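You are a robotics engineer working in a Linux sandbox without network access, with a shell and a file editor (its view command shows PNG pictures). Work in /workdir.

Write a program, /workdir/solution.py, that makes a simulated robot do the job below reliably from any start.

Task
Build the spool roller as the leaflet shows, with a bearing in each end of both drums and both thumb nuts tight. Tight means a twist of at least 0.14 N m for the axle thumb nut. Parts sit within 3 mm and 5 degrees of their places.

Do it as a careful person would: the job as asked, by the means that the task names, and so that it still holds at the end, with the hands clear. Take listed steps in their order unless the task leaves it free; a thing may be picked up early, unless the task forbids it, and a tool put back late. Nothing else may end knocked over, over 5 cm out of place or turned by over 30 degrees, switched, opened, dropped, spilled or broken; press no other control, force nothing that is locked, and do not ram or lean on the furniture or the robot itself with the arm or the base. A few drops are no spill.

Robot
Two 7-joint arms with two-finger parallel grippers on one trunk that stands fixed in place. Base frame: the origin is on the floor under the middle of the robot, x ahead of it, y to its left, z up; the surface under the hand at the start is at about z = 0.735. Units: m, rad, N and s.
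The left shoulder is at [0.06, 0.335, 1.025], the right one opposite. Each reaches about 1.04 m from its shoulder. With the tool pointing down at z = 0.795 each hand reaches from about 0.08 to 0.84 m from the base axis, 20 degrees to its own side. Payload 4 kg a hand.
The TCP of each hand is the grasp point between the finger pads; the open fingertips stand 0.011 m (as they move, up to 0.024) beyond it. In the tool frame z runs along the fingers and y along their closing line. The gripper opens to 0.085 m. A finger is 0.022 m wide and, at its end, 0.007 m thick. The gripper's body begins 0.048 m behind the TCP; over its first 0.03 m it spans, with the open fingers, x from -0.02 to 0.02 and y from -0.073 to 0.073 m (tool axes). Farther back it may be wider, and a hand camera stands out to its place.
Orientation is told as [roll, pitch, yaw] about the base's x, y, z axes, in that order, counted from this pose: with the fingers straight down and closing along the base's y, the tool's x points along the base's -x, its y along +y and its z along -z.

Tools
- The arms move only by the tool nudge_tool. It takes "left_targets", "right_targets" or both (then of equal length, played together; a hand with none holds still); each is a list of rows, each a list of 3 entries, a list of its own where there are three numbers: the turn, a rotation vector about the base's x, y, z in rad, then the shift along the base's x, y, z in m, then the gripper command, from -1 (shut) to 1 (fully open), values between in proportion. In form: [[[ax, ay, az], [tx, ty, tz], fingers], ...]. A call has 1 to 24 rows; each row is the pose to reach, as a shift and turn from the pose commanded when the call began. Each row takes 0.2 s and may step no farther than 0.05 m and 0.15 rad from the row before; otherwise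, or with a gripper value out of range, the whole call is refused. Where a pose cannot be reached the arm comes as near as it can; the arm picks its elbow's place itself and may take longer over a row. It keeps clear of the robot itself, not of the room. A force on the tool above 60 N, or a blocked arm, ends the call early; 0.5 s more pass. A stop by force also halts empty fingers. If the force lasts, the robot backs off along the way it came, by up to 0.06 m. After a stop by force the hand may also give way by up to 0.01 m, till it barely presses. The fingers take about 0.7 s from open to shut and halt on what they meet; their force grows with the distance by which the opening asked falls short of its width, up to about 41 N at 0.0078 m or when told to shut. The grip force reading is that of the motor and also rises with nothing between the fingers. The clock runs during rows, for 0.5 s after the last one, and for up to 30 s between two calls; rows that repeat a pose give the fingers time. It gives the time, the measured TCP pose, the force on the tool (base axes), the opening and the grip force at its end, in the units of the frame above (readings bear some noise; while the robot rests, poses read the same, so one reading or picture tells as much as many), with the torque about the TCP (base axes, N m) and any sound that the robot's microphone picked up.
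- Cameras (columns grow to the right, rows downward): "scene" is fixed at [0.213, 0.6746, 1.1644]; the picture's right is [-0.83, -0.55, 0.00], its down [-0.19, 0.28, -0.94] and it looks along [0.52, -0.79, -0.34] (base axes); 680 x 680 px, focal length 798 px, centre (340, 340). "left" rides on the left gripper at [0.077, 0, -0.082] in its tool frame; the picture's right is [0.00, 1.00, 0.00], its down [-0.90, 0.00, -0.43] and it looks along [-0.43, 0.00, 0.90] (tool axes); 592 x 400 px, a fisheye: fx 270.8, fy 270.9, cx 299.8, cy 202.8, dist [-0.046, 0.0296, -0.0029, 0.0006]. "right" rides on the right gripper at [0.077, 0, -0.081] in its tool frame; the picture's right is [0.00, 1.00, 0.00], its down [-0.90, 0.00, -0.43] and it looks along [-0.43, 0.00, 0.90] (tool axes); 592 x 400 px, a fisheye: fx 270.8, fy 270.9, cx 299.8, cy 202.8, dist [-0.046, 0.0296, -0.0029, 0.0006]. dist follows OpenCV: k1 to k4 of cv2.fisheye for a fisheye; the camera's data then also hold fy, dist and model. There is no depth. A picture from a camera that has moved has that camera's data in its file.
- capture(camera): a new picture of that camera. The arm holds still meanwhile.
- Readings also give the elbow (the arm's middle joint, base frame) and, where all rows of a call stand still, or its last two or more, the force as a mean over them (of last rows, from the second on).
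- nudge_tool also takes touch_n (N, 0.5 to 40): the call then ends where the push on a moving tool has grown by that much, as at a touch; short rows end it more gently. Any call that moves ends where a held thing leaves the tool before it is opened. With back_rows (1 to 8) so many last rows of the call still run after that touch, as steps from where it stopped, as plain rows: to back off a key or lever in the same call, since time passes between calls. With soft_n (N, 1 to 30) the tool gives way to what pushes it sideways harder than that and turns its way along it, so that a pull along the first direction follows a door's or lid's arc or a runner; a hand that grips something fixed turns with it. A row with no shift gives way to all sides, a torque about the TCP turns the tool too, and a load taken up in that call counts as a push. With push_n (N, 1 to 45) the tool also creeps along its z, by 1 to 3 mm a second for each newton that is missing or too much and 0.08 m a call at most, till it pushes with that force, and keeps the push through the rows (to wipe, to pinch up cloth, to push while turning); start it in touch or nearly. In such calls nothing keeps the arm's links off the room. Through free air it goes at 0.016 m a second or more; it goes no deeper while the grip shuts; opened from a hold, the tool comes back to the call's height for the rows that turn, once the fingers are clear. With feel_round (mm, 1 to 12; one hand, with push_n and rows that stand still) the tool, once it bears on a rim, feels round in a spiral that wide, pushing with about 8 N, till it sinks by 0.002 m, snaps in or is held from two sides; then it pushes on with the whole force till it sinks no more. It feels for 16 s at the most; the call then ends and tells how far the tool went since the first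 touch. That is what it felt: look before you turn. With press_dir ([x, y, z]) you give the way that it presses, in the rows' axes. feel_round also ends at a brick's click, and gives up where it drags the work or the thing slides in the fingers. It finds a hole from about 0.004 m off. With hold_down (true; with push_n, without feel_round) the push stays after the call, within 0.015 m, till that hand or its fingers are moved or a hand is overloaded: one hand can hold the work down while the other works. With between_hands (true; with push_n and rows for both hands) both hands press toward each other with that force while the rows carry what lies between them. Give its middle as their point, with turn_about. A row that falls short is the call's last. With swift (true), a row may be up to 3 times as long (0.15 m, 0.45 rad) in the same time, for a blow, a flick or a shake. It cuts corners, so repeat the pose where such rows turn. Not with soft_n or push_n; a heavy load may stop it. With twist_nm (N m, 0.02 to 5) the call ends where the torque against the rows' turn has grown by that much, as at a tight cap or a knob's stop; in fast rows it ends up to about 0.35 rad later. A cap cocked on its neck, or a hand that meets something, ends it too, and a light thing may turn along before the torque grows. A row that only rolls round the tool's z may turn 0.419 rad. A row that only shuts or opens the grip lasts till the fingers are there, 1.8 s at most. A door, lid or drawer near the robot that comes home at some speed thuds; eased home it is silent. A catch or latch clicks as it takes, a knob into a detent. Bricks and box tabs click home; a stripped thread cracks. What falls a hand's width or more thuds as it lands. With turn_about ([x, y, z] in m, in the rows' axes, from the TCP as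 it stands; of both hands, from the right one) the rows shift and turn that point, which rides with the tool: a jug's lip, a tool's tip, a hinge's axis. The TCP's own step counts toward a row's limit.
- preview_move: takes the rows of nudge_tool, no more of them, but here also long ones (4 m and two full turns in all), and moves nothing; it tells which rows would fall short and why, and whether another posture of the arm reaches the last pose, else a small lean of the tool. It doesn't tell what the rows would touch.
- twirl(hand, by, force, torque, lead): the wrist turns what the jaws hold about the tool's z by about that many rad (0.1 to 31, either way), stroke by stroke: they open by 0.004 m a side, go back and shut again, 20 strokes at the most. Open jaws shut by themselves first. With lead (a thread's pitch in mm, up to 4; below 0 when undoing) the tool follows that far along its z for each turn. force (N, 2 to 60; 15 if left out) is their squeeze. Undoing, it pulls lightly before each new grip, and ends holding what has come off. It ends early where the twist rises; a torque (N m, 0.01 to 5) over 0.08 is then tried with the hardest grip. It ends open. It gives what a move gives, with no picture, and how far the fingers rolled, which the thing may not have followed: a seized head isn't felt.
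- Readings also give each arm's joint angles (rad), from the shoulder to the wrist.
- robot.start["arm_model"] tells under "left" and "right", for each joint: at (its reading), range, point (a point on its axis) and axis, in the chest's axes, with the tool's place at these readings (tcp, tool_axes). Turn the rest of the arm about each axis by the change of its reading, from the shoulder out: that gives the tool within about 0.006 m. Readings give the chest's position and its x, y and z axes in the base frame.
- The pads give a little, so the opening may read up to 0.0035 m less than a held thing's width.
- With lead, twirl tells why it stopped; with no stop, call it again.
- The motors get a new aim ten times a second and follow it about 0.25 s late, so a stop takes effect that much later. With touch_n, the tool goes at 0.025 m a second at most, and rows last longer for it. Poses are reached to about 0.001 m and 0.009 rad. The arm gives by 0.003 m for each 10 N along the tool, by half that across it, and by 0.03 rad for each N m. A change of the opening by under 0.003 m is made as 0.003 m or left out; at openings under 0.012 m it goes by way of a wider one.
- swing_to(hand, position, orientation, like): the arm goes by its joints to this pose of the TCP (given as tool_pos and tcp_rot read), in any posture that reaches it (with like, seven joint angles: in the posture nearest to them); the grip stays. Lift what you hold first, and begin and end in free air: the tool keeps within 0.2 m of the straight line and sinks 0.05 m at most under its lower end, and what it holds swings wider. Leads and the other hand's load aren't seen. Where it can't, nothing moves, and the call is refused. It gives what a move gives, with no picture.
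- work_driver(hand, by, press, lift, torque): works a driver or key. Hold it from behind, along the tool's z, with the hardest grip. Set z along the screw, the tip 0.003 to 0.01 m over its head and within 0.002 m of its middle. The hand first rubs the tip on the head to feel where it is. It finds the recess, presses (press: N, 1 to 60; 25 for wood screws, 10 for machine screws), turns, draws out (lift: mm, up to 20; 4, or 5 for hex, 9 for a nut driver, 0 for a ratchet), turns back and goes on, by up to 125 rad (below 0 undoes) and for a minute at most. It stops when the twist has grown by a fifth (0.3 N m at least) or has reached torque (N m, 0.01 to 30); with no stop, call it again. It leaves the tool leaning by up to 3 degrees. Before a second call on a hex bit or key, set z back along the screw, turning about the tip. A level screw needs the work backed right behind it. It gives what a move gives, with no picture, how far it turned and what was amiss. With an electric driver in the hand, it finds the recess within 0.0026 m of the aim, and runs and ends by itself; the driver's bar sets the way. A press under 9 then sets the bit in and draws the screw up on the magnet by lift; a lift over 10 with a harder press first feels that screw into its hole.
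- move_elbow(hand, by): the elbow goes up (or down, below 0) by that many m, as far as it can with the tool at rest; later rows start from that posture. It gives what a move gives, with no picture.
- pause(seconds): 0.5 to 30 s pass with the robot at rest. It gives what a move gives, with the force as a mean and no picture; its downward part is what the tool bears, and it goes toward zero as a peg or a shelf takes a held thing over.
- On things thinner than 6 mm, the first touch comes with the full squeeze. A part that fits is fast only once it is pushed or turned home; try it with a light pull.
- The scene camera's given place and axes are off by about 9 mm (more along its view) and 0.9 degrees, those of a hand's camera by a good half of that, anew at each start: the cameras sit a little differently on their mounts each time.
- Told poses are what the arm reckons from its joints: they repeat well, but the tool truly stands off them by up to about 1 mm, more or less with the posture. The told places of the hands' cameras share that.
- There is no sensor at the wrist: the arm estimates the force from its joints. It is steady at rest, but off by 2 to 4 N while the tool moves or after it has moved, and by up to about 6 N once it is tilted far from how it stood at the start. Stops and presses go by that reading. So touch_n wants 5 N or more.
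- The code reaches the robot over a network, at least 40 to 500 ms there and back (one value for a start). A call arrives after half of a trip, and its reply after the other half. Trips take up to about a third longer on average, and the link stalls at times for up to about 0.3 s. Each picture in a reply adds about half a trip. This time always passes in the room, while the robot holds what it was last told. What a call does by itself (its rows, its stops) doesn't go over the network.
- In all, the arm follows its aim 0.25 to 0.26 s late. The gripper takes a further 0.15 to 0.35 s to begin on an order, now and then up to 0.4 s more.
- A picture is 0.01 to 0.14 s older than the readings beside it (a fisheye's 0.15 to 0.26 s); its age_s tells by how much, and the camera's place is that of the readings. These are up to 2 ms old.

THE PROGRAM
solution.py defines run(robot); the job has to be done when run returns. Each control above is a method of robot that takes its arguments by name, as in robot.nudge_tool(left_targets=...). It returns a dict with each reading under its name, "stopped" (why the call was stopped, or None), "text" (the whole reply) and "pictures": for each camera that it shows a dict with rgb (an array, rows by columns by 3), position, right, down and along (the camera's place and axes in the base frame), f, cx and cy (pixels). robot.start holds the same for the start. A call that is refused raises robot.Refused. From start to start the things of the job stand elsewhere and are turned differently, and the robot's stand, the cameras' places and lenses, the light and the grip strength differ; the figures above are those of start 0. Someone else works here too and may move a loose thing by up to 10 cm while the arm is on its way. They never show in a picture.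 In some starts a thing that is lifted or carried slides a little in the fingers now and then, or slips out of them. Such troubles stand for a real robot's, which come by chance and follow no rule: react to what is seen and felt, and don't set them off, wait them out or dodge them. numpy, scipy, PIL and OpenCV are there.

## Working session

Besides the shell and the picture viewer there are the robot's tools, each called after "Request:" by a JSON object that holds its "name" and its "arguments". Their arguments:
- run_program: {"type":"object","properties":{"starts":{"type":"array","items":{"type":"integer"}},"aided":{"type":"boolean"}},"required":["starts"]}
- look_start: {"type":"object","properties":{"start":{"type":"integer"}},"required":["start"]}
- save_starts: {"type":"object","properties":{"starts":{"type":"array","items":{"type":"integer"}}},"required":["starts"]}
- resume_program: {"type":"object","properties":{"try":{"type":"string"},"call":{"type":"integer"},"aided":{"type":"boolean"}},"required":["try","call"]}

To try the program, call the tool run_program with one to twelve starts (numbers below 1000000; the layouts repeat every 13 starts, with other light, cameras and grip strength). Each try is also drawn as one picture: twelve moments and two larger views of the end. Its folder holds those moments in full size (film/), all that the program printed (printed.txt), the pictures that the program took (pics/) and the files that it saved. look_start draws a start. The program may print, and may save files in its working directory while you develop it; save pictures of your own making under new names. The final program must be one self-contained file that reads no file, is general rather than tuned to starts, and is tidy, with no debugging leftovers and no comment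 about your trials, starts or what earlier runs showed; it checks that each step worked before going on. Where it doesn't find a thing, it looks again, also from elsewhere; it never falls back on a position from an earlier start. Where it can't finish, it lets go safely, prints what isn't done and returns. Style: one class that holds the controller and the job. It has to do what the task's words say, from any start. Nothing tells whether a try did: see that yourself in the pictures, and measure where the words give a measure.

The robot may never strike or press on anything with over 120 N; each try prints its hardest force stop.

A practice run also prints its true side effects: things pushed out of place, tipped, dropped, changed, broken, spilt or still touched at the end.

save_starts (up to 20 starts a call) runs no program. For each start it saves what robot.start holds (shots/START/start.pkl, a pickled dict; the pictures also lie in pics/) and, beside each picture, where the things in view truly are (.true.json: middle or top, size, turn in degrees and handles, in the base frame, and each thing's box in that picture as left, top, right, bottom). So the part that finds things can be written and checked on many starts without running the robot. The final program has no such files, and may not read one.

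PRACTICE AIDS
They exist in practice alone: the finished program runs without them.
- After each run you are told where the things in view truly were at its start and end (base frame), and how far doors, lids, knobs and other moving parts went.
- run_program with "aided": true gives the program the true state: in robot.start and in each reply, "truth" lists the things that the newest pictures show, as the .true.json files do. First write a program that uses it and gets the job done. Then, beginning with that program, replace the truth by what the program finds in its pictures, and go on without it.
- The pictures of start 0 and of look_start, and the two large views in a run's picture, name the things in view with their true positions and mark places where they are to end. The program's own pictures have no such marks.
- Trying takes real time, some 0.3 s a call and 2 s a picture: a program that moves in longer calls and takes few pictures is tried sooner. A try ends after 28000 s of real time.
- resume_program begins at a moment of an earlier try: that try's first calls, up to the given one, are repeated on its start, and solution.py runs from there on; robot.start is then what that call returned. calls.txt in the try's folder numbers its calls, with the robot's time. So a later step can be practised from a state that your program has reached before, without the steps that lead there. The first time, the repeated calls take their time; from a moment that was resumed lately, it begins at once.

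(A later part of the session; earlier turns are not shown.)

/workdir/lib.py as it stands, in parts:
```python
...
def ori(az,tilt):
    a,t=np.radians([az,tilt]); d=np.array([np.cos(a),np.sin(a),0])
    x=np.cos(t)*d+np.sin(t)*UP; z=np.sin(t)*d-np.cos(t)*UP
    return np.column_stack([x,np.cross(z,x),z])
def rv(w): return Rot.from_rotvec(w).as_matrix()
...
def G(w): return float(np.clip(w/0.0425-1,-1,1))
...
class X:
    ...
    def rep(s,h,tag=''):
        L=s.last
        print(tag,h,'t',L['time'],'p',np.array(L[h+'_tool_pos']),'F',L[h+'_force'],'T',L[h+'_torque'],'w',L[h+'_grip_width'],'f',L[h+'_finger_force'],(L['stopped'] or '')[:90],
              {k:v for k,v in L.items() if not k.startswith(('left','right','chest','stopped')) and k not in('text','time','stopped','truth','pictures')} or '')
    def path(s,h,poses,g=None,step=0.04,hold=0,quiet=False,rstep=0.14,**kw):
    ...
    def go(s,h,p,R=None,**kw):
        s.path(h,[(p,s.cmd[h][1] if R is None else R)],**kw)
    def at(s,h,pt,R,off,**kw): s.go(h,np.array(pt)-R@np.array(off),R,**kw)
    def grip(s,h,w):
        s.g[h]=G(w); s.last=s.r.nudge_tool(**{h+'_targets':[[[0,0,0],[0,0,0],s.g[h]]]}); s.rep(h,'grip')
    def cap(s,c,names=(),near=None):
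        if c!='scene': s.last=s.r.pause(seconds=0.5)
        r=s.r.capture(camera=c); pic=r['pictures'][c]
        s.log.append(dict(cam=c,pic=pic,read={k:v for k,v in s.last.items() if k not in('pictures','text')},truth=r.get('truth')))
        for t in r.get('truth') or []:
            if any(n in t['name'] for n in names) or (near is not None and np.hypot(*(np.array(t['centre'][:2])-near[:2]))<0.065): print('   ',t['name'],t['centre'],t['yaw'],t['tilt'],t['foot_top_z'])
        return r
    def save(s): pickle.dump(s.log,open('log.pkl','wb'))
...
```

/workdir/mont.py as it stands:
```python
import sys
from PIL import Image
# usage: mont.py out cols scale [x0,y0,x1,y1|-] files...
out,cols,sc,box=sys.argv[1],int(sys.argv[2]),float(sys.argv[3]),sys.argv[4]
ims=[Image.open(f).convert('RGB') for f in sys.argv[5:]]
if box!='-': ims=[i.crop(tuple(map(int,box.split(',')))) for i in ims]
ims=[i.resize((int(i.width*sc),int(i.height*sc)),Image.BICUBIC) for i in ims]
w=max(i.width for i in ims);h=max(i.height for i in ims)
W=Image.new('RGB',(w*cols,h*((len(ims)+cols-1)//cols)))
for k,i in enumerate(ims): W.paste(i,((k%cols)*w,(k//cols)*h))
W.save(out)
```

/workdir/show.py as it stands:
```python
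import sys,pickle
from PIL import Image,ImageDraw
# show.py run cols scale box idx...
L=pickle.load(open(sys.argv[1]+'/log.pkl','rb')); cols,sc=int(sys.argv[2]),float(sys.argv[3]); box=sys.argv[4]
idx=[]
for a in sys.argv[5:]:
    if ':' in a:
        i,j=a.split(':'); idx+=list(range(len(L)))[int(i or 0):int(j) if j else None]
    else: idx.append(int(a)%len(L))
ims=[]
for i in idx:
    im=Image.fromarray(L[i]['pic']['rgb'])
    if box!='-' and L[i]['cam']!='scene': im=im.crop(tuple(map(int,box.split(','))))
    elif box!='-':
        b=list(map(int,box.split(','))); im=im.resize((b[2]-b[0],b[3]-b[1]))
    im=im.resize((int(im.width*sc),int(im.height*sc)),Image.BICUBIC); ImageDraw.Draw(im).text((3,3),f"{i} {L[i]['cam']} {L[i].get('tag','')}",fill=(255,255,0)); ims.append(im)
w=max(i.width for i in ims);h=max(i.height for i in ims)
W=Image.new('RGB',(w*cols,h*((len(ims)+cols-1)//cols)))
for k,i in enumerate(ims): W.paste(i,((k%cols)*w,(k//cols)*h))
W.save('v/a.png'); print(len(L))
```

View /workdir/v/a.png

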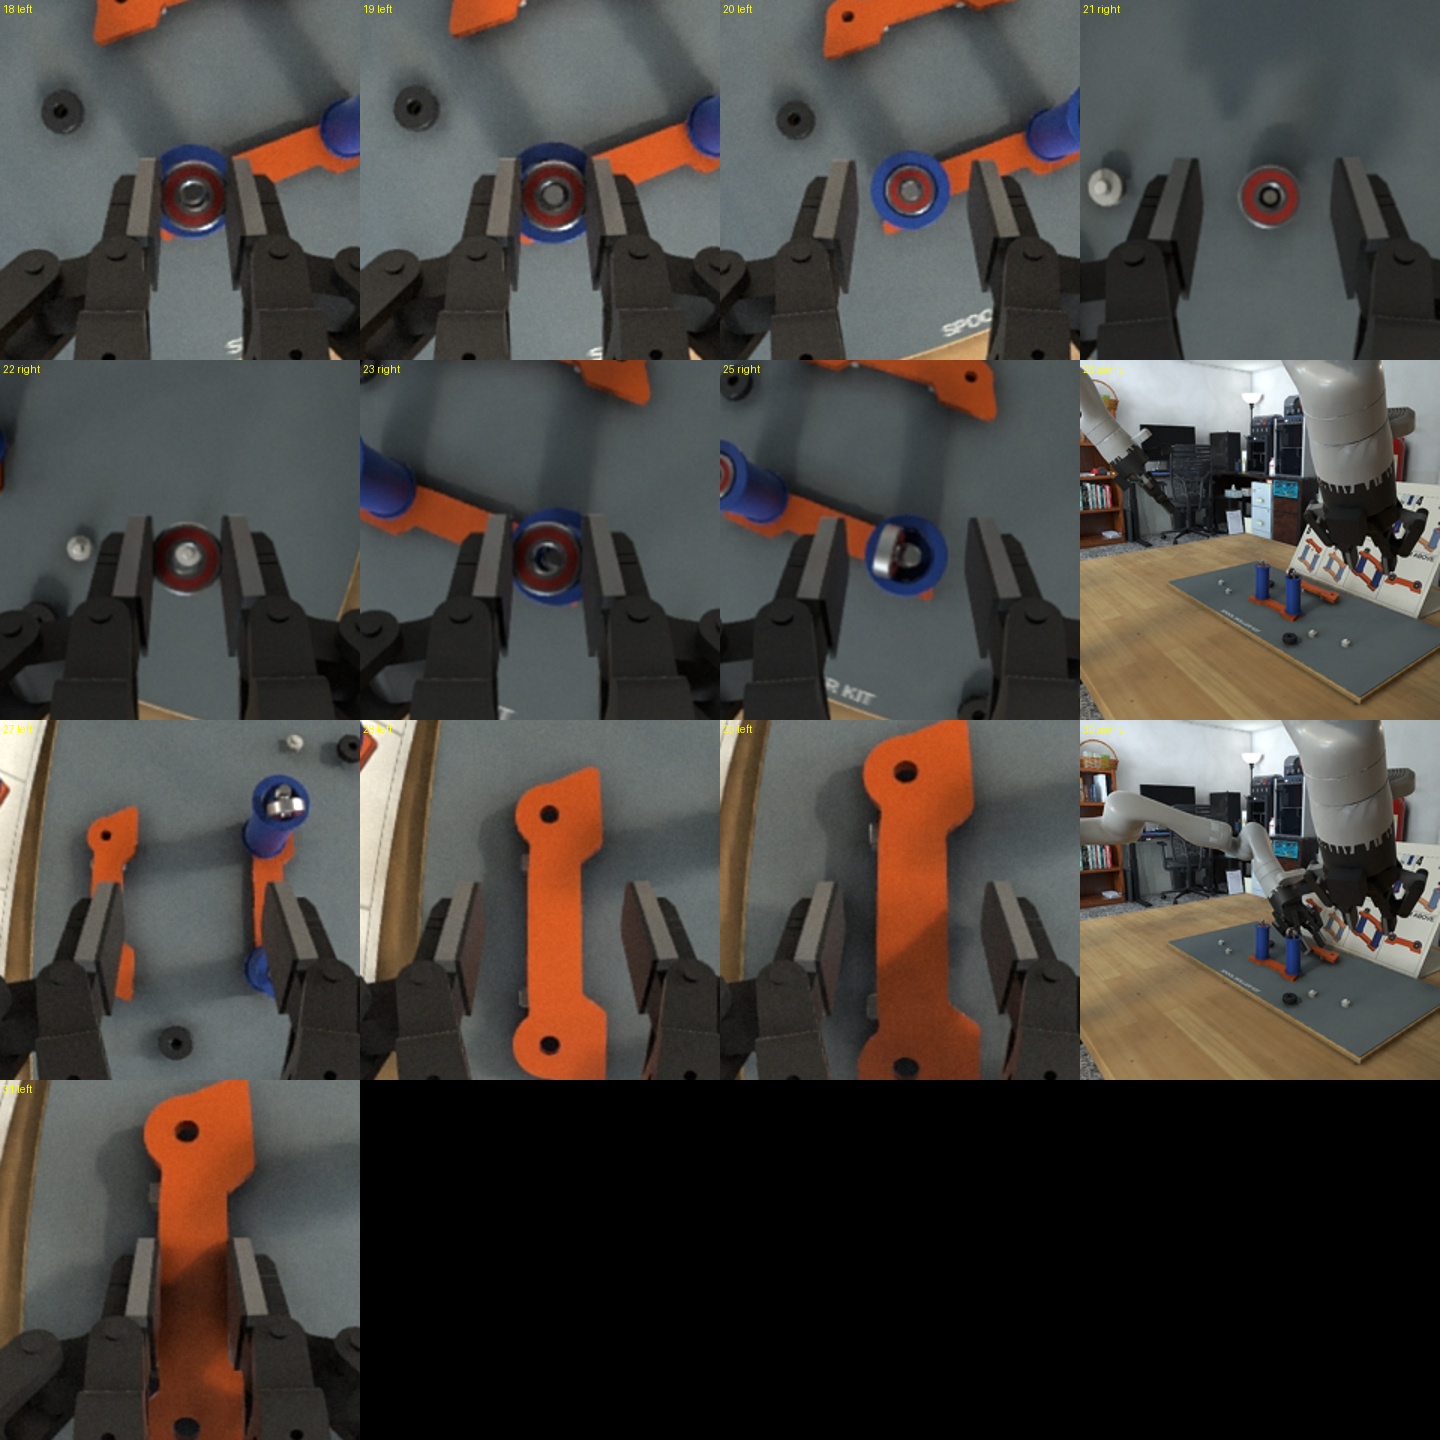

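```bash
cd /workdir; grep -n " 14[1-5]\." runs/006_start10/calls.txt; cat > solution.py <<'E'
import sys; sys.path.insert(0,'/workdir')
from lib import *
Z=lambda z:np.array([0,0,z])
def run(robot):
    x=X(robot); T={}
    def cap(h,near=None):
        r=x.cap(h,near=near); T['all']=r['truth']
        for t in r['truth']: T[t['name']]=t
    Rs={'left':ori(-20,37),'right':ori(20,37)}; off=[-0.003,0,0.019]
    home={'left':[0.55,0.28,0.95],'right':[0.55,-0.28,0.95]}
    h='right'; R=Rs[h]
    A=np.array([0.670,-0.0315,0])
    x.at(h,A+Z(0.850),R,off); cap(h,near=A)
    x.at(h,A+Z(0.838),R,off,step=0.005,touch_n=6); cap(h,near=A)
    x.grip(h,0.036)
    x.at(h,A+Z(0.88),R,off,quiet=True); cap(h,near=A)
    x.go(h,home[h],quiet=True)
    h='left'; R=rv([0,-np.radians(3),0])@ori(-90,45); C=np.array([0.788,0.02,0])
    x.at(h,[0.72,0.05,0.92],R,off,g=G(0.045))
    x.at(h,C+Z(0.80),R,off)
    x.at(h,C+Z(0.7585),R,off,step=0.01)
    x.grip(h,0)
    x.at(h,C+Z(0.80),R,off,step=0.01)
    x.at(h,[0.76,0.02,0.87],R,off)
    P=np.array([0.668,0.0205,0])
    x.at(h,P+Z(0.852),R,off); cap(h,near=P)
    for k in range(2):
        d=np.array(T['axle cheek']['centre'])-T['loose cheek']['centre']; d[2]=0; P+=d
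        x.at(h,P+Z(0.852),R,off); cap(h,near=P)
    x.at(h,P+Z(0.830),R,off,step=0.002,touch_n=6); cap(h,near=P); x.cap('scene')
    x.save()
E
```

```text
107:107 142.2 s nudge_tool
108:108 143.3 s pause
109:109 143.4 s capture
110:110 144.9 s nudge_tool
```

Request:
{"name": "resume_program", "arguments": {"try": "006_start10", "call": 108, "aided": true}}

```text
start 10: the program ran to its end; ended at 175 s after 30 calls; force stops 0; side effects: roller cheek is still touched; picture: runs/007_start10/film.png
truly, at the start (base frame, m): drum bearing middle [0.635, 0.155, 0.756], turned -90.0 degrees; roller drum middle [0.723, 0.305, 0.783], turned -168.0 degrees; drum bearing middle [0.655, 0.215, 0.756], turned -90.0 degrees; drum bearing middle [0.635, -0.115, 0.756], turned -90.0 degrees; roller drum middle [0.682, -0.231, 0.783], turned -74.0 degrees; drum bearing middle [0.655, -0.175, 0.756], turned -90.0 degrees; loose cheek middle [0.786, 0.02, 0.758], turned -90.0 degrees; axle thumb nut middle [0.736, 0.125, 0.753], turned 102.0 degrees; axle thumb nut middle [0.584, -0.108, 0.753], turned 162.0 degrees; axle cheek middle [0.666, 0.02, 0.794], turned -90.0 degrees; spool roller kit board middle [0.705, 0.02, 0.746], turned -90.0 degrees
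truly, at the end (base frame, m): roller drum middle [0.661, 0.068, 0.791], turned -163.0 degrees; drum bearing middle [0.661, 0.068, 0.825], turned -90.0 degrees; roller drum middle [0.669, -0.032, 0.791], turned -69.0 degrees; drum bearing middle [0.669, -0.032, 0.825], turned -89.0 degrees; loose cheek middle [0.661, 0.018, 0.846], turned -90.0 degrees; axle thumb nut middle [0.736, 0.125, 0.753], turned 102.0 degrees; axle thumb nut middle [0.584, -0.108, 0.753], turned 162.0 degrees; axle cheek middle [0.661, 0.018, 0.794], turned -85.0 degrees; spool roller kit board middle [0.705, 0.02, 0.746], turned -90.0 degrees; leaflet middle [0.973, 0.007, 0.868], turned -93.0 degrees
[0.669, -0.032, 0.791] -69.0 0 [0.754, 0.828]
    drum bearing [0.669, -0.032, 0.825] -89.0 0 [0.822, 0.829]
    loose cheek [0.666, 0.02, 0.852] -90.0 0 [0.848, 0.855]
    axle cheek [0.661, 0.018, 0.794] -85.0 0 [0.746, 0.842]
    spool roller kit board [0.705, 0.02, 0.746] -90.0 0 [0.735, 0.757]
err [-0.2 -0.   0.2] [-0.002 -0.001  0.   ] left t 168.5 p [0.662  0.0298 0.8677] F [1.7, 1.7, 1.7] T [0.16, -0.03, 0.03] w 0.0224 f 37.9  
    drum bearing [0.661, 0.068, 0.756] -90.0 0 [0.753, 0.76]
    roller drum [0.661, 0.068, 0.791] -163.0 0 [0.754, 0.828]
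    drum bearing [0.661, 0.068, 0.825] -90.0 0 [0.822, 0.829]
    drum bearing [0.67, -0.032, 0.756] -80.0 0 [0.753, 0.76]
    roller drum [0.669, -0.032, 0.791] -69.0 0 [0.754, 0.828]
    drum bearing [0.669, -0.032, 0.825] -89.0 0 [0.822, 0.829]
    loose cheek [0.661, 0.018, 0.852] -90.0 0 [0.848, 0.855]
    axle cheek [0.661, 0.018, 0.794] -85.0 0 [0.746, 0.842]
    spool roller kit board [0.705, 0.02, 0.746] -90.0 0 [0.735, 0.757]
err [-0.2 -0.   0.2] [-0.002  0.001 -0.001] left t 170.6 p [0.662  0.0298 0.8677] F [1.6, 1.7, 1.7] T [0.15, -0.03, 0.04] w 0.0224 f 37.7  
    drum bearing [0.661, 0.068, 0.756] -90.0 0 [0.753, 0.76]
    roller drum [0.661, 0.068, 0.791] -163.0 0 [0.754, 0.828]
    drum bearing [0.661, 0.068, 0.825] -90.0 0 [0.822, 0.829]
    drum bearing [0.67, -0.032, 0.756] -80.0 0 [0.753, 0.76]
    roller drum [0.669, -0.032, 0.791] -69.0 0 [0.754, 0.828]
    drum bearing [0.669, -0.032, 0.825] -89.0 0 [0.822, 0.829]
    loose cheek [0.661, 0.018, 0.852] -90.0 0 [0.848, 0.855]
    axle cheek [0.661, 0.018, 0.794] -85.0 0 [0.746, 0.842]
    spool roller kit board [0.705, 0.02, 0.746] -90.0 0 [0.735, 0.757]
err [ 0.1 -0.2 16.3] [-0.003  0.001 -0.   ] left t 174.0 p [0.6623 0.0296 0.8618] F [-0.3, 1.3, 2.5] T [-0.11, -0.32, 0.23] w 0.0224 f 37.8 stopped in row 7 (left hand): the force on the tool changed by as much as was asked; the c 
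    drum bearing [0.661, 0.068, 0.756] -90.0 0 [0.753, 0.76]
    roller drum [0.661, 0.068, 0.791] -163.0 0 [0.754, 0.828]
    drum bearing [0.661, 0.068, 0.825] -90.0 0 [0.822, 0.829]
    drum bearing [0.67, -0.032, 0.756] -80.0 0 [0.753, 0.76]
    roller drum [0.669, -0.032, 0.791] -69.0 0 [0.754, 0.828]
    drum bearing [0.669, -0.032, 0.825] -89.0 0 [0.822, 0.829]
    loose cheek [0.661, 0.018, 0.846] -90.0 0 [0.842, 0.85]
    axle cheek [0.661, 0.018, 0.794] -85.0 0 [0.746, 0.842]
    spool roller kit board [0.705, 0.02, 0.746] -90.0 0 [0.735, 0.757]
```

```bash
cd /workdir; cat > last.sh <<'E'
D=$(ls -d runs/* | tail -1); echo $D; grep -v "board" $D/printed.txt | cut -c1-${2:-190} | tail -n ${1:-60}; tail -1 $D/calls.txt; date
E
sh last.sh 5
```

```text
runs/007_start10
    drum bearing [0.67, -0.032, 0.756] -80.0 0 [0.753, 0.76]
    roller drum [0.669, -0.032, 0.791] -69.0 0 [0.754, 0.828]
    drum bearing [0.669, -0.032, 0.825] -89.0 0 [0.822, 0.829]
    loose cheek [0.661, 0.018, 0.846] -90.0 0 [0.842, 0.85]
    axle cheek [0.661, 0.018, 0.794] -85.0 0 [0.746, 0.842]
138 175.3 s capture
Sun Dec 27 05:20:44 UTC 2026
```

```bash
cd /workdir; grep -v "board\|drum" runs/007_start10/printed.txt | cut -c1-170 | head -24; python3 mont.py v/a.png 3 0.7 - runs/007_start10/film/0[3-9]*.png runs/007_start10/film/1[01]*.png
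```

```text
err [-0.3 -0.3  0. ] [0.002 0.001 0.   ] right t 144.1 p [ 0.6612 -0.0349  0.867 ] F [0.1, -1.0, 0.3] T [0.16, -0.16, 0.14] w 0.0216 f 38.0  
    axle cheek [0.665, 0.021, 0.794] -90.0 0 [0.746, 0.842]
err [ 0.4 -1.1 -0.5] [0.002 0.001 0.   ] right t 147.4 p [ 0.6619 -0.0357  0.8545] F [-0.9, 1.0, 0.9] T [-0.03, -0.17, 0.08] w 0.0216 f 38.1  
    axle cheek [0.662, 0.018, 0.794] -85.0 1 [0.746, 0.843]
grip right t 150.0 p [ 0.6621 -0.0359  0.8545] F [-0.5, 0.4, -0.3] T [-0.05, -0.28, 0.07] w 0.0364 f 0.0  
    axle cheek [0.661, 0.018, 0.794] -85.0 0 [0.746, 0.842]
err [0.2 0.3 0.1] [-0.001  0.001 -0.003] left t 157.1 p [0.7194 0.0616 0.9356] F [-0.5, 2.2, 1.1] T [-0.02, -0.3, 0.27] w 0.0456 f 0.1  
err [-0.2 -0.3  1.2] [-0.003  0.001 -0.002] left t 158.5 p [0.787  0.031  0.8167] F [0.0, 2.8, 0.9] T [-0.37, -0.29, 0.24] w 0.0456 f 0.1  
err [ 0.1 -0.1  0.1] [-0.003  0.001 -0.   ] left t 160.1 p [0.7873 0.0312 0.7741] F [-1.1, 2.9, 1.9] T [-0.11, -0.38, 0.4] w 0.0456 f 0.0  
grip left t 162.2 p [0.7874 0.0312 0.7744] F [-1.0, 2.7, 1.1] T [-0.12, -0.37, 0.35] w 0.0224 f 38.0  
err [-0.2  0.5  1. ] [-0.002  0.001 -0.001] left t 163.8 p [0.787  0.0318 0.8165] F [0.7, 2.9, -0.2] T [-0.3, -0.23, 0.0] w 0.0224 f 38.0  
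err [-0.1  0.4  0.3] [-0.003  0.001 -0.001] left t 165.0 p [0.7591 0.0317 0.8858] F [1.0, 2.5, -0.2] T [-0.25, -0.16, -0.01] w 0.0224 f 38.0  
err [-0.5 -0.   0.5] [-0.003  0.001 -0.001] left t 166.4 p [0.6667 0.0318 0.868 ] F [1.8, 1.8, 1.7] T [0.0, -0.17, 0.04] w 0.0224 f 37.5  
    loose cheek [0.666, 0.02, 0.852] -90.0 0 [0.848, 0.855]
    axle cheek [0.661, 0.018, 0.794] -85.0 0 [0.746, 0.842]
err [-0.2 -0.   0.2] [-0.002 -0.001  0.   ] left t 168.5 p [0.662  0.0298 0.8677] F [1.7, 1.7, 1.7] T [0.16, -0.03, 0.03] w 0.0224 f 37.9  
    loose cheek [0.661, 0.018, 0.852] -90.0 0 [0.848, 0.855]
    axle cheek [0.661, 0.018, 0.794] -85.0 0 [0.746, 0.842]
err [-0.2 -0.   0.2] [-0.002  0.001 -0.001] left t 170.6 p [0.662  0.0298 0.8677] F [1.6, 1.7, 1.7] T [0.15, -0.03, 0.04] w 0.0224 f 37.7  
    loose cheek [0.661, 0.018, 0.852] -90.0 0 [0.848, 0.855]
    axle cheek [0.661, 0.018, 0.794] -85.0 0 [0.746, 0.842]
err [ 0.1 -0.2 16.3] [-0.003  0.001 -0.   ] left t 174.0 p [0.6623 0.0296 0.8618] F [-0.3, 1.3, 2.5] T [-0.11, -0.32, 0.23] w 0.0224 f 37.8 stopped in row 7 (left hand): 
    loose cheek [0.661, 0.018, 0.846] -90.0 0 [0.842, 0.85]
    axle cheek [0.661, 0.018, 0.794] -85.0 0 [0.746, 0.842]
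```

View /workdir/v/a.png

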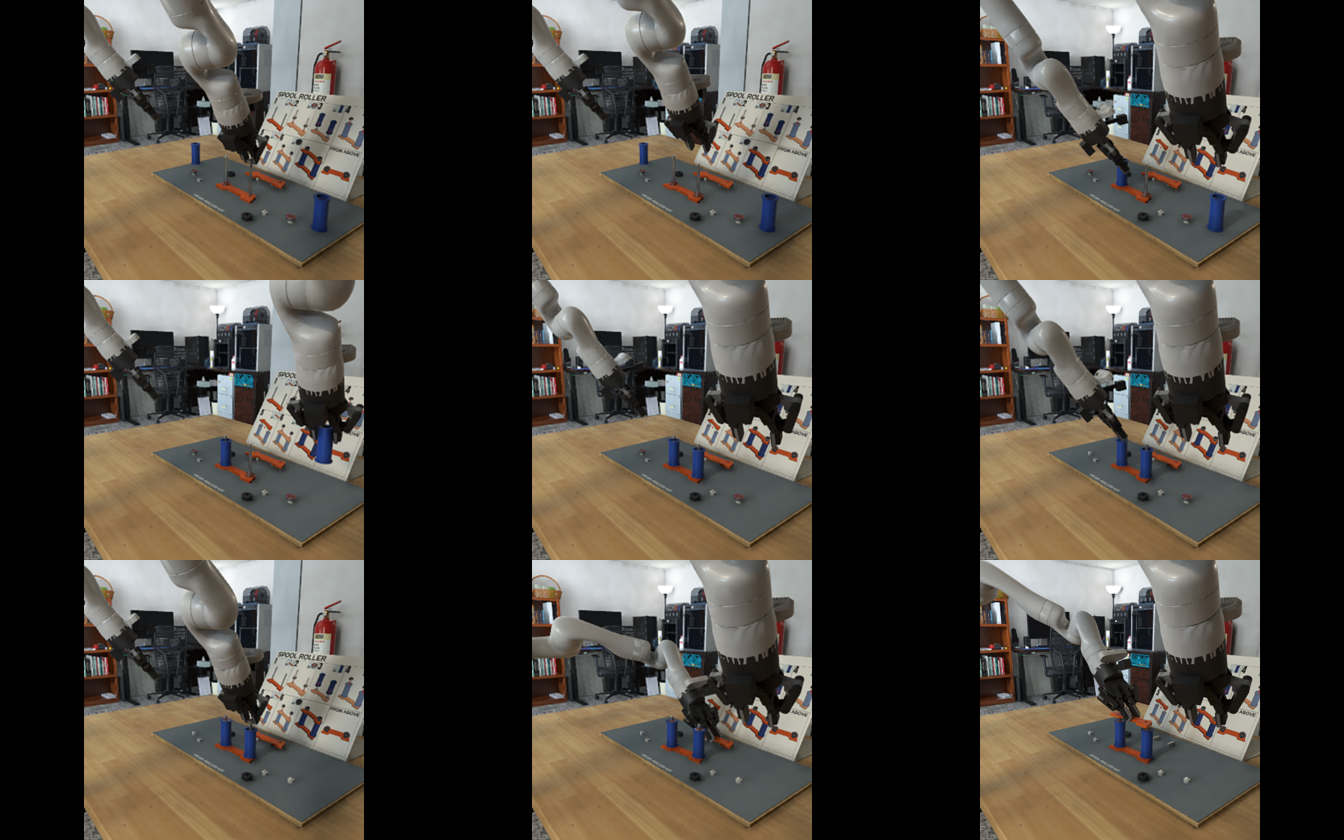

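```bash
cd /workdir; cat > solution.py <<'E'
import sys; sys.path.insert(0,'/workdir')
from lib import *
Z=lambda z:np.array([0,0,z])
def run(robot):
    x=X(robot); T={}
    def cap(h,names=('cheek',)):
        r=x.cap(h,names); T['all']=r['truth']
        for t in r['truth']: T[t['name']]=t
    off=[-0.003,0,0.019]
    home={'left':[0.55,0.28,0.95],'right':[0.55,-0.28,0.95]}
    h='left'; R=rv([0,0,np.radians(5)])@rv([0,-np.radians(3),0])@ori(-90,45)
    x.go(h,x.cmd[h][0]+Z(0.006))
    P=np.array([0.663,0.0185,0])
    x.at(h,P+Z(0.852),R,off); cap(h)
    for k in range(1):
        d=np.array(T['axle cheek']['centre'])-T['loose cheek']['centre']; d[2]=0; P+=d
        x.at(h,P+Z(0.852),R,off); cap(h)
    x.at(h,P+Z(0.834),R,off,step=0.002,touch_n=6); cap(h)
    x.grip(h,0.04); cap(h)
    x.at(h,P+Z(0.9),R,off); cap(h)
    x.go(h,home[h],ori(-20,37))
    h='right'; R=ori(20,0); N=np.array([0.584,-0.108,0]); on=[0,0,0.019]
    x.at(h,N+Z(0.88),R,on,g=G(0.045)); cap(h,['nut'])
    x.at(h,N+Z(0.78),R,on); cap(h,['nut'])
    x.at(h,N+Z(0.756),R,on,step=0.01); cap(h,['nut'])
    x.grip(h,0); cap(h,['nut'])
    x.at(h,N+Z(0.87),R,on); cap(h,['nut'])
    A=np.array([0.669,-0.032,0])
    x.at(h,A+Z(0.858),R,on); cap(h,['nut','cheek']); x.cap('scene')
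    x.at(h,A+Z(0.84),R,on,step=0.002,touch_n=5); cap(h,['nut','cheek'])
    x.save()
E
```

```text
(no output)
```

Request:
{"name": "resume_program", "arguments": {"try": "007_start10", "call": 136, "aided": true}}

```text
start 10: the program ran to its end; ended at 213 s after 39 calls; force stops 0; side effects: roller nut1 is still touched; picture: runs/008_start10/film.png
truly, at the start (base frame, m): drum bearing middle [0.635, 0.155, 0.756], turned -90.0 degrees; roller drum middle [0.723, 0.305, 0.783], turned -168.0 degrees; drum bearing middle [0.655, 0.215, 0.756], turned -90.0 degrees; drum bearing middle [0.635, -0.115, 0.756], turned -90.0 degrees; roller drum middle [0.682, -0.231, 0.783], turned -74.0 degrees; drum bearing middle [0.655, -0.175, 0.756], turned -90.0 degrees; loose cheek middle [0.786, 0.02, 0.758], turned -90.0 degrees; axle thumb nut middle [0.736, 0.125, 0.753], turned 102.0 degrees; axle thumb nut middle [0.584, -0.108, 0.753], turned 162.0 degrees; axle cheek middle [0.666, 0.02, 0.794], turned -90.0 degrees; spool roller kit board middle [0.705, 0.02, 0.746], turned -90.0 degrees
truly, at the end (base frame, m): roller drum middle [0.661, 0.07, 0.791], turned -164.0 degrees; roller drum middle [0.668, -0.03, 0.791], turned -69.0 degrees; loose cheek middle [0.661, 0.019, 0.833], turned -86.0 degrees; axle thumb nut middle [0.736, 0.125, 0.753], turned 102.0 degrees; axle thumb nut middle [0.669, -0.03, 0.849], turned 160.0 degrees; axle cheek middle [0.661, 0.019, 0.795], turned -86.0 degrees; spool roller kit board middle [0.705, 0.02, 0.746], turned -90.0 degrees; leaflet middle [0.973, 0.007, 0.868], turned -93.0 degrees
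[-0.17, -0.33, 0.2] w 0.04 f 0.1  
    loose cheek [0.661, 0.018, 0.832] -85.0 0 [0.829, 0.836]
    axle cheek [0.661, 0.018, 0.794] -85.0 0 [0.746, 0.842]
err [-0.3 -0.2  0. ] [-0.001 -0.002 -0.002] left t 193.2 p [0.5497 0.2798 0.95  ] F [-1.8, 0.7, 3.0] T [-0.1, -0.21, 0.27] w 0.04 f 0.1  
err [0.3 0.1 0.2] [-0.003  0.001 -0.003] right t 195.1 p [ 0.5843 -0.1079  0.8992] F [0.0, -1.1, 0.2] T [0.14, -0.01, 0.04] w 0.0456 f 0.0  
    axle thumb nut [0.736, 0.125, 0.753] 102.0 0 [0.746, 0.76]
    axle thumb nut [0.584, -0.108, 0.753] 162.0 0 [0.746, 0.76]
err [-0.2  0.3  0.6] [ 0.002  0.001 -0.001] right t 197.6 p [ 0.5838 -0.1077  0.7996] F [-0.5, -0.3, -0.5] T [0.02, -0.06, -0.09] w 0.0456 f 0.0  
    axle thumb nut [0.736, 0.125, 0.753] 102.0 0 [0.746, 0.76]
    axle thumb nut [0.584, -0.108, 0.753] 162.0 0 [0.746, 0.76]
err [-0.2 -0.2  0. ] [ 0.002  0.001 -0.001] right t 200.1 p [ 0.5838 -0.1082  0.775 ] F [-0.6, 0.0, 0.3] T [-0.08, -0.16, -0.06] w 0.0456 f 0.1  
    axle thumb nut [0.736, 0.125, 0.753] 102.0 0 [0.746, 0.76]
    axle thumb nut [0.584, -0.108, 0.753] 162.0 0 [0.746, 0.76]
grip right t 202.8 p [ 0.5836 -0.1082  0.7756] F [-0.5, -0.1, 1.0] T [-0.1, -0.12, -0.09] w 0.0244 f 38.3  
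    axle thumb nut [0.736, 0.125, 0.753] 102.0 0 [0.746, 0.76]
    axle thumb nut [0.584, -0.107, 0.753] 161.0 2 [0.746, 0.761]
err [-0.9 -0.1  0.3] [ 0.002  0.001 -0.001] right t 205.5 p [ 0.5831 -0.1081  0.8893] F [-0.3, -0.8, -0.8] T [0.06, -0.05, -0.1] w 0.0244 f 37.3  
    axle thumb nut [0.736, 0.125, 0.753] 102.0 0 [0.746, 0.76]
    axle thumb nut [0.583, -0.107, 0.867] 161.0 2 [0.859, 0.874]
err [-0.1 -0.4 -0.2] [ 0.002  0.001 -0.001] right t 208.2 p [ 0.6689 -0.0324  0.8768] F [-0.1, -0.5, -0.1] T [0.0, -0.04, 0.02] w 0.0244 f 37.6  
    loose cheek [0.661, 0.018, 0.832] -85.0 0 [0.829, 0.836]
    axle thumb nut [0.736, 0.125, 0.753] 102.0 0 [0.746, 0.76]
    axle thumb nut [0.668, -0.031, 0.855] 161.0 2 [0.847, 0.862]
    axle cheek [0.661, 0.018, 0.794] -85.0 0 [0.746, 0.842]
err [ 0.3  0.5 12. ] [-0.002 -0.001 -0.001] right t 211.7 p [ 0.6693 -0.0315  0.871 ] F [-0.3, -1.4, -0.2] T [0.02, -0.08, 0.03] w 0.0244 f 37.8 stopped in row 7 (right hand): the force on the tool changed by as much as was asked; the  
    loose cheek [0.661, 0.019, 0.833] -86.0 0 [0.829, 0.837]
    axle thumb nut [0.736, 0.125, 0.753] 102.0 0 [0.746, 0.76]
    axle thumb nut [0.669, -0.03, 0.849] 160.0 0 [0.842, 0.856]
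    axle cheek [0.661, 0.019, 0.795] -86.0 0 [0.746, 0.843]
```

```bash
cd /workdir; sh last.sh 60 | grep -v "0.736, 0.125"; D=$(ls -d runs/* | tail -1); python3 show.py $D 4 1.5 180,130,420,370 0:
```

```text
runs/008_start10
err [ 0.  -0.2  0.4] [ 0.002 -0.002 -0.001] left t 175.9 p [0.6623 0.0297 0.8681] F [-1.0, 1.3, 0.7] T [0.0, -0.31, 0.31] w 0.0224 f 37.8  
err [ 0.6 -0.7  0.3] [ 0.004 -0.001 -0.005] left t 177.4 p [0.6618 0.029  0.8678] F [0.8, 1.9, 0.3] T [0.0, -0.18, 0.12] w 0.0224 f 38.1  
    loose cheek [0.661, 0.018, 0.852] -85.0 1 [0.848, 0.856]
    axle cheek [0.661, 0.018, 0.794] -85.0 0 [0.746, 0.842]
err [-0.4  0.1  0.2] [ 0.004 -0.001 -0.005] left t 180.3 p [0.6608 0.0298 0.8677] F [0.5, 2.1, 0.5] T [-0.14, -0.13, 0.11] w 0.0224 f 38.0  
    loose cheek [0.661, 0.018, 0.852] -85.0 1 [0.848, 0.856]
    axle cheek [0.661, 0.018, 0.794] -85.0 0 [0.746, 0.842]
err [-0.  -0.2  0.3] [ 0.004 -0.001 -0.005] left t 184.3 p [0.6612 0.0295 0.8498] F [0.7, 2.2, 2.0] T [-0.03, -0.16, 0.15] w 0.0224 f 38.1  
    loose cheek [0.661, 0.018, 0.834] -85.0 1 [0.83, 0.838]
    axle cheek [0.661, 0.018, 0.794] -85.0 0 [0.746, 0.842]
grip left t 187.0 p [0.6613 0.0295 0.85  ] F [0.6, 2.2, 2.4] T [-0.03, -0.16, 0.15] w 0.04 f 0.0  
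    loose cheek [0.661, 0.018, 0.832] -85.0 0 [0.829, 0.836]
    axle cheek [0.661, 0.018, 0.794] -85.0 0 [0.746, 0.842]
err [-0.3 -0.1  1.2] [ 0.006 -0.002 -0.001] left t 189.3 p [0.6609 0.0296 0.9167] F [-0.1, 2.2, -0.3] T [-0.17, -0.33, 0.2] w 0.04 f 0.1  
    loose cheek [0.661, 0.018, 0.832] -85.0 0 [0.829, 0.836]
    axle cheek [0.661, 0.018, 0.794] -85.0 0 [0.746, 0.842]
err [-0.3 -0.2  0. ] [-0.001 -0.002 -0.002] left t 193.2 p [0.5497 0.2798 0.95  ] F [-1.8, 0.7, 3.0] T [-0.1, -0.21, 0.27] w 0.04 f 0.1  
err [0.3 0.1 0.2] [-0.003  0.001 -0.003] right t 195.1 p [ 0.5843 -0.1079  0.8992] F [0.0, -1.1, 0.2] T [0.14, -0.01, 0.04] w 0.0456 f 0.0  
    axle thumb nut [0.584, -0.108, 0.753] 162.0 0 [0.746, 0.76]
err [-0.2  0.3  0.6] [ 0.002  0.001 -0.001] right t 197.6 p [ 0.5838 -0.1077  0.7996] F [-0.5, -0.3, -0.5] T [0.02, -0.06, -0.09] w 0.0456 f 0.0  
    axle thumb nut [0.584, -0.108, 0.753] 162.0 0 [0.746, 0.76]
err [-0.2 -0.2  0. ] [ 0.002  0.001 -0.001] right t 200.1 p [ 0.5838 -0.1082  0.775 ] F [-0.6, 0.0, 0.3] T [-0.08, -0.16, -0.06] w 0.0456 f 0.1  
    axle thumb nut [0.584, -0.108, 0.753] 162.0 0 [0.746, 0.76]
grip right t 202.8 p [ 0.5836 -0.1082  0.7756] F [-0.5, -0.1, 1.0] T [-0.1, -0.12, -0.09] w 0.0244 f 38.3  
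    axle thumb nut [0.584, -0.107, 0.753] 161.0 2 [0.746, 0.761]
err [-0.9 -0.1  0.3] [ 0.002  0.001 -0.001] right t 205.5 p [ 0.5831 -0.1081  0.8893] F [-0.3, -0.8, -0.8] T [0.06, -0.05, -0.1] w 0.0244 f 37.3  
    axle thumb nut [0.583, -0.107, 0.867] 161.0 2 [0.859, 0.874]
err [-0.1 -0.4 -0.2] [ 0.002  0.001 -0.001] right t 208.2 p [ 0.6689 -0.0324  0.8768] F [-0.1, -0.5, -0.1] T [0.0, -0.04, 0.02] w 0.0244 f 37.6  
    loose cheek [0.661, 0.018, 0.832] -85.0 0 [0.829, 0.836]
    axle thumb nut [0.668, -0.031, 0.855] 161.0 2 [0.847, 0.862]
    axle cheek [0.661, 0.018, 0.794] -85.0 0 [0.746, 0.842]
err [ 0.3  0.5 12. ] [-0.002 -0.001 -0.001] right t 211.7 p [ 0.6693 -0.0315  0.871 ] F [-0.3, -1.4, -0.2] T [0.02, -0.08, 0.03] w 0.0244 f 37.8 stopped in row 7 (right hand): the force on t
    loose cheek [0.661, 0.019, 0.833] -86.0 0 [0.829, 0.837]
    axle thumb nut [0.669, -0.03, 0.849] 160.0 0 [0.842, 0.856]
    axle cheek [0.661, 0.019, 0.795] -86.0 0 [0.746, 0.843]
175 213.0 s capture
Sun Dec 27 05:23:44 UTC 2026
13
```

View /workdir/v/a.png

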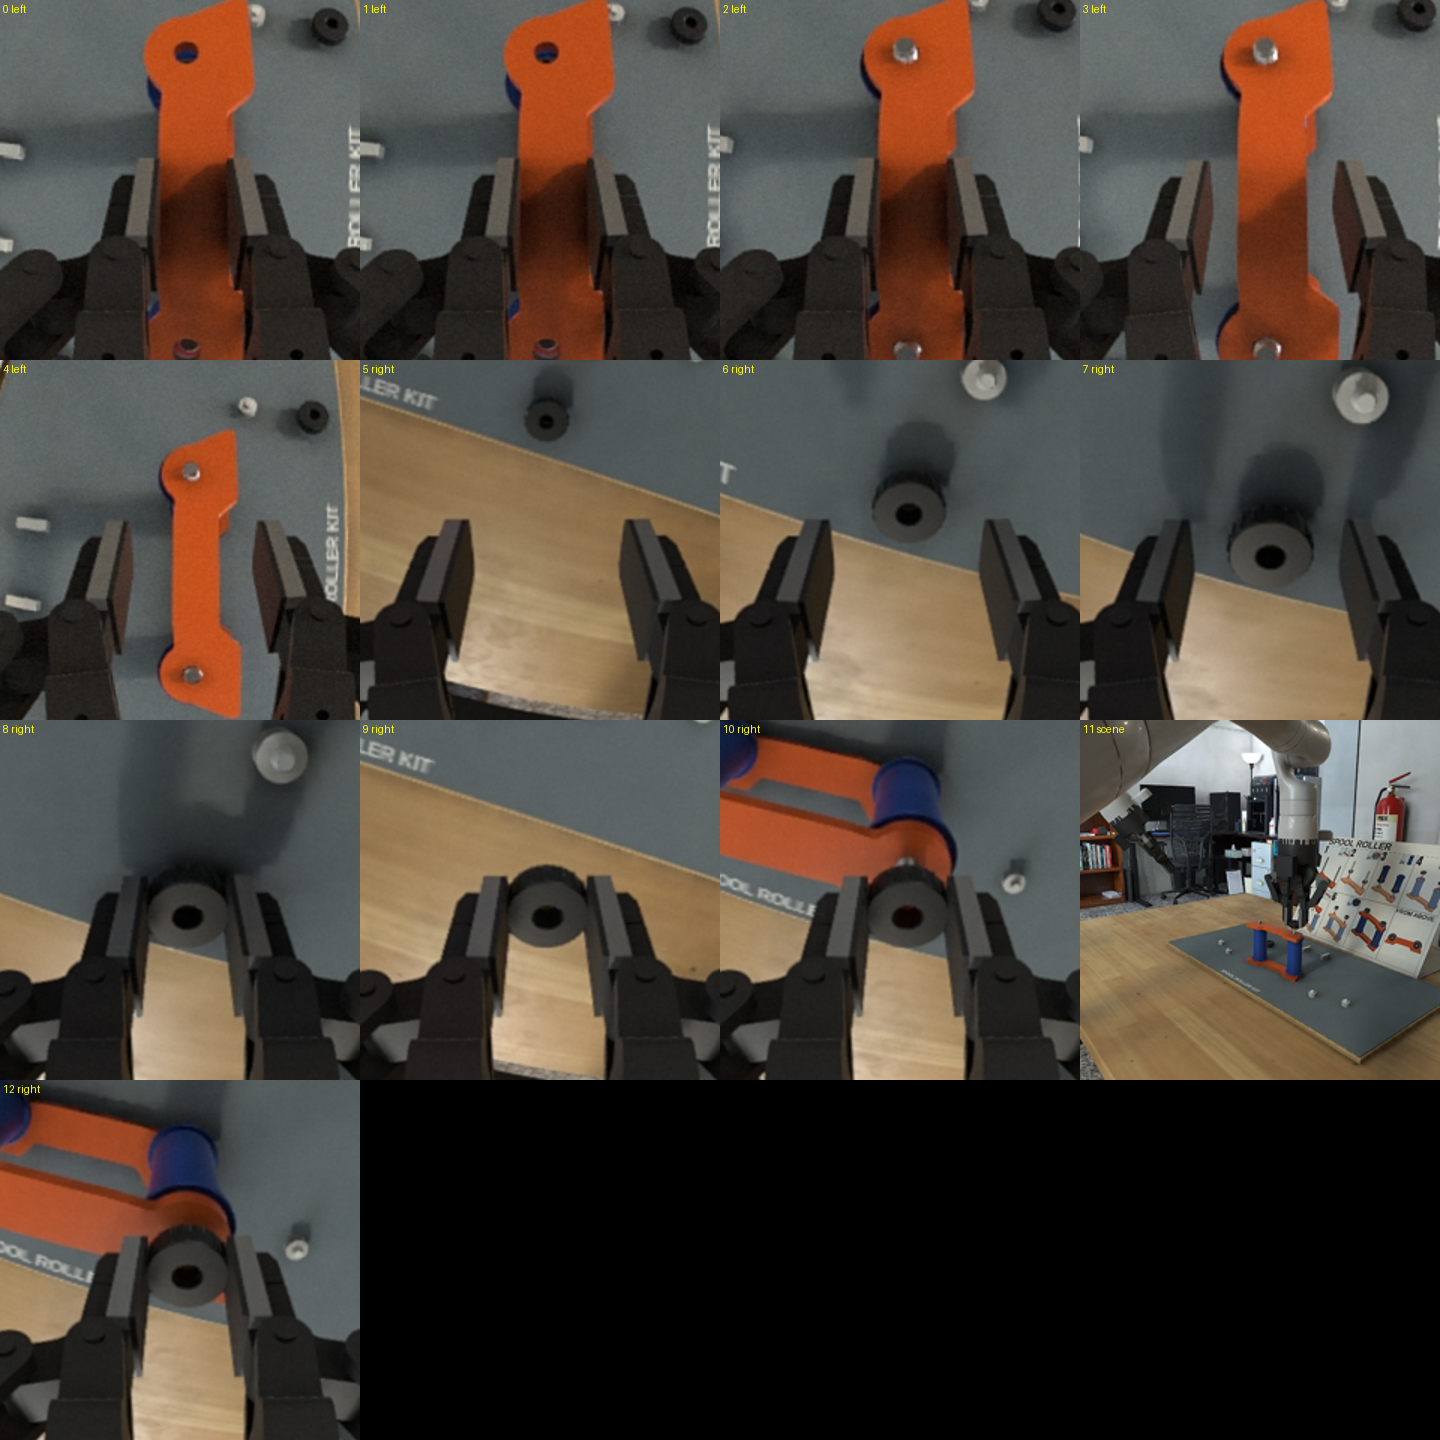

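```bash
cd /workdir; cat > solution.py <<'E'
import sys; sys.path.insert(0,'/workdir')
from lib import *
Z=lambda z:np.array([0,0,z])
def run(robot):
    x=X(robot); T={}
    def cap(h,names=('axle cheek',)):
        r=x.cap(h); T['all']=r['truth']
        for t in r['truth']:
            if t['name']=='axle cheek' or ('nut' in t['name'] and t['centre'][2]>0.8): print('   ',t['name'],t['centre'],t['yaw'],t['tilt'],t['foot_top_z'],{k:v for k,v in t.items() if k not in('name','centre','yaw','tilt','foot_top_z','size','box')})
    h='right'
    for by in [2,3,6,10,10,10]:
        x.last=robot.twirl(hand=h,by=by,force=15,lead=1.25)
        x.rep(h,'twirl %s'%by); print(x.last['right_tcp_rot'],x.last['right_joint angles'][6]); cap(h)
    print(x.last['text'])
    x.save()
E
```

```text
(no output)
```

Request:
{"name": "resume_program", "arguments": {"try": "008_start10", "call": 174, "aided": true}}

```text
start 10: the program ran to its end; ended at 413 s after 18 calls; force stops 0; side effects: roller nut1 is still touched; picture: runs/009_start10/film.png
truly, at the start (base frame, m): drum bearing middle [0.635, 0.155, 0.756], turned -90.0 degrees; roller drum middle [0.723, 0.305, 0.783], turned -168.0 degrees; drum bearing middle [0.655, 0.215, 0.756], turned -90.0 degrees; drum bearing middle [0.635, -0.115, 0.756], turned -90.0 degrees; roller drum middle [0.682, -0.231, 0.783], turned -74.0 degrees; drum bearing middle [0.655, -0.175, 0.756], turned -90.0 degrees; loose cheek middle [0.786, 0.02, 0.758], turned -90.0 degrees; axle thumb nut middle [0.736, 0.125, 0.753], turned 102.0 degrees; axle thumb nut middle [0.584, -0.108, 0.753], turned 162.0 degrees; axle cheek middle [0.666, 0.02, 0.794], turned -90.0 degrees; spool roller kit board middle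 [0.705, 0.02, 0.746], turned -90.0 degrees
truly, at the end (base frame, m): roller drum middle [0.759, -0.007, 0.791], turned 150.0 degrees; drum bearing middle [0.759, -0.007, 0.826], turned -140.0 degrees; roller drum middle [0.66, -0.004, 0.791], turned -165.0 degrees; drum bearing middle [0.66, -0.004, 0.826], turned 175.0 degrees; loose cheek middle [0.71, -0.001, 0.833], turned 179.0 degrees; axle thumb nut middle [0.736, 0.125, 0.753], turned 102.0 degrees; axle thumb nut middle [0.66, -0.003, 0.844], turned 64.0 degrees; axle cheek middle [0.71, -0.002, 0.795], turned 178.0 degrees; spool roller kit board middle [0.705, 0.02, 0.746], turned -90.0 degrees; leaflet middle [0.973, 0.007, 0.868], turned -93.0 degrees
 -0.031, 0.848] 45.0 0 [0.841, 0.855] {}
    axle cheek [0.666, 0.019, 0.794] -94.0 0 [0.746, 0.842] {}
twirl 3 right t 247.5 p [ 0.6677 -0.0314  0.8701] F [-0.7, -0.8, 0.4] T [0.14, -0.1, -0.14] w 0.036 f 0.0  {'fingers rolled': 3.002, 'strokes': 3}
[0.0, -0.001, 1.635] -1.88
    axle thumb nut [0.668, -0.029, 0.848] -127.0 0 [0.841, 0.855] {}
    axle cheek [0.685, 0.018, 0.794] -114.0 0 [0.746, 0.842] {}
twirl 6 right t 280.4 p [ 0.6671 -0.0308  0.8694] F [-0.2, -0.3, -0.6] T [-0.06, 0.12, -0.03] w 0.036 f 0.0  {'fingers rolled': 6.004, 'strokes': 3}
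[0.0, 0.005, 1.915] -1.614
    axle thumb nut [0.667, -0.029, 0.847] -111.0 0 [0.84, 0.854] {}
    axle cheek [0.707, 0.001, 0.794] -147.0 0 [0.746, 0.842] {}
twirl 10 right t 328.0 p [ 0.6646 -0.0296  0.868 ] F [0.4, -0.3, -0.6] T [-0.04, 0.16, -0.12] w 0.0372 f 0.0  {'fingers rolled': 10.001, 'strokes': 4}
[0.002, -0.002, 1.339] -2.15
    axle thumb nut [0.665, -0.029, 0.845] 34.0 0 [0.838, 0.852] {}
    axle cheek [0.712, -0.011, 0.794] -164.0 0 [0.746, 0.842] {}
twirl 10 right t 386.7 p [ 0.6616 -0.0276  0.8698] F [0.7, -1.5, 0.4] T [0.17, 0.19, -0.06] w 0.0364 f 0.0 it turns too hard, or the strokes slip, at about 0.46 N m {'fingers rolled': 5.777, 'strokes': 6}
[0.011, 0.005, -1.3] 1.267
    axle thumb nut [0.658, -0.019, 0.844] 71.0 0 [0.837, 0.851] {}
    axle cheek [0.708, -0.01, 0.794] -175.0 0 [0.746, 0.842] {}
twirl 10 right t 411.5 p [ 0.6605 -0.0281  0.8678] F [0.3, -0.7, 0.3] T [0.03, 0.12, -0.03] w 0.0 f 27.6 the grip shut on nothing {'fingers rolled': 0.297, 'strokes': 2}
[-0.012, 0.007, -1.569] 1.023
    axle thumb nut [0.66, -0.003, 0.844] 64.0 1 [0.837, 0.851] {}
    axle cheek [0.71, -0.002, 0.795] 178.0 1 [0.746, 0.843] {}
time: 412.6
left_tool_pos: [0.5498, 0.2801, 0.9503]
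left_tcp_rot: [-0.002, 0.645, 2.789]
left_force: [-2.1, 1.2, 2.0]
left_mean force: [-2.19, 1.1, 2.03]
left_torque: [-0.1, -0.34, 0.28]
left_grip_width: 0.04
left_finger_force: 0.1
left_joint angles: [-0.499, 0.307, -0.555, 2.145, -0.433, 0.136, 0.78]
left_elbow: [0.166, 0.3951, 1.4269]
right_tool_pos: [0.6605, -0.0281, 0.8678]
right_tcp_rot: [-0.012, 0.007, -1.569]
right_force: [0.3, -0.7, 0.3]
right_mean force: [0.35, -0.7, 0.27]
right_torque: [0.03, 0.1, -0.04]
right_grip_width: 0.0
right_finger_force: 27.9
right_joint angles: [0.382, 1.066, -0.26, 0.695, 0.22, 1.407, 1.023]
right_elbow: [0.403, -0.1981, 1.2291]
chest position: [0.0, -0.0001, 1.0245]
chest axes: [[1.0, 0.0, 0.0], [0.0, 1.0, 0.0], [0.0, 0.0, 1.0]]
```

```bash
cd /workdir; head -4 runs/009_start10/printed.txt;  python3 show.py runs/009_start10 3 2 180,130,420,370 0:
```

```text
twirl 2 right t 220.6 p [ 0.667  -0.0325  0.8706] F [0.1, -1.2, -0.3] T [0.11, 0.09, -0.04] w 0.0372 f 0.0  {'fingers rolled': 2.007, 'strokes': 2}
[-0.002, -0.004, 1.491] -2.018
    axle thumb nut [0.666, -0.031, 0.848] 45.0 0 [0.841, 0.855] {}
    axle cheek [0.666, 0.019, 0.794] -94.0 0 [0.746, 0.842] {}
6
```

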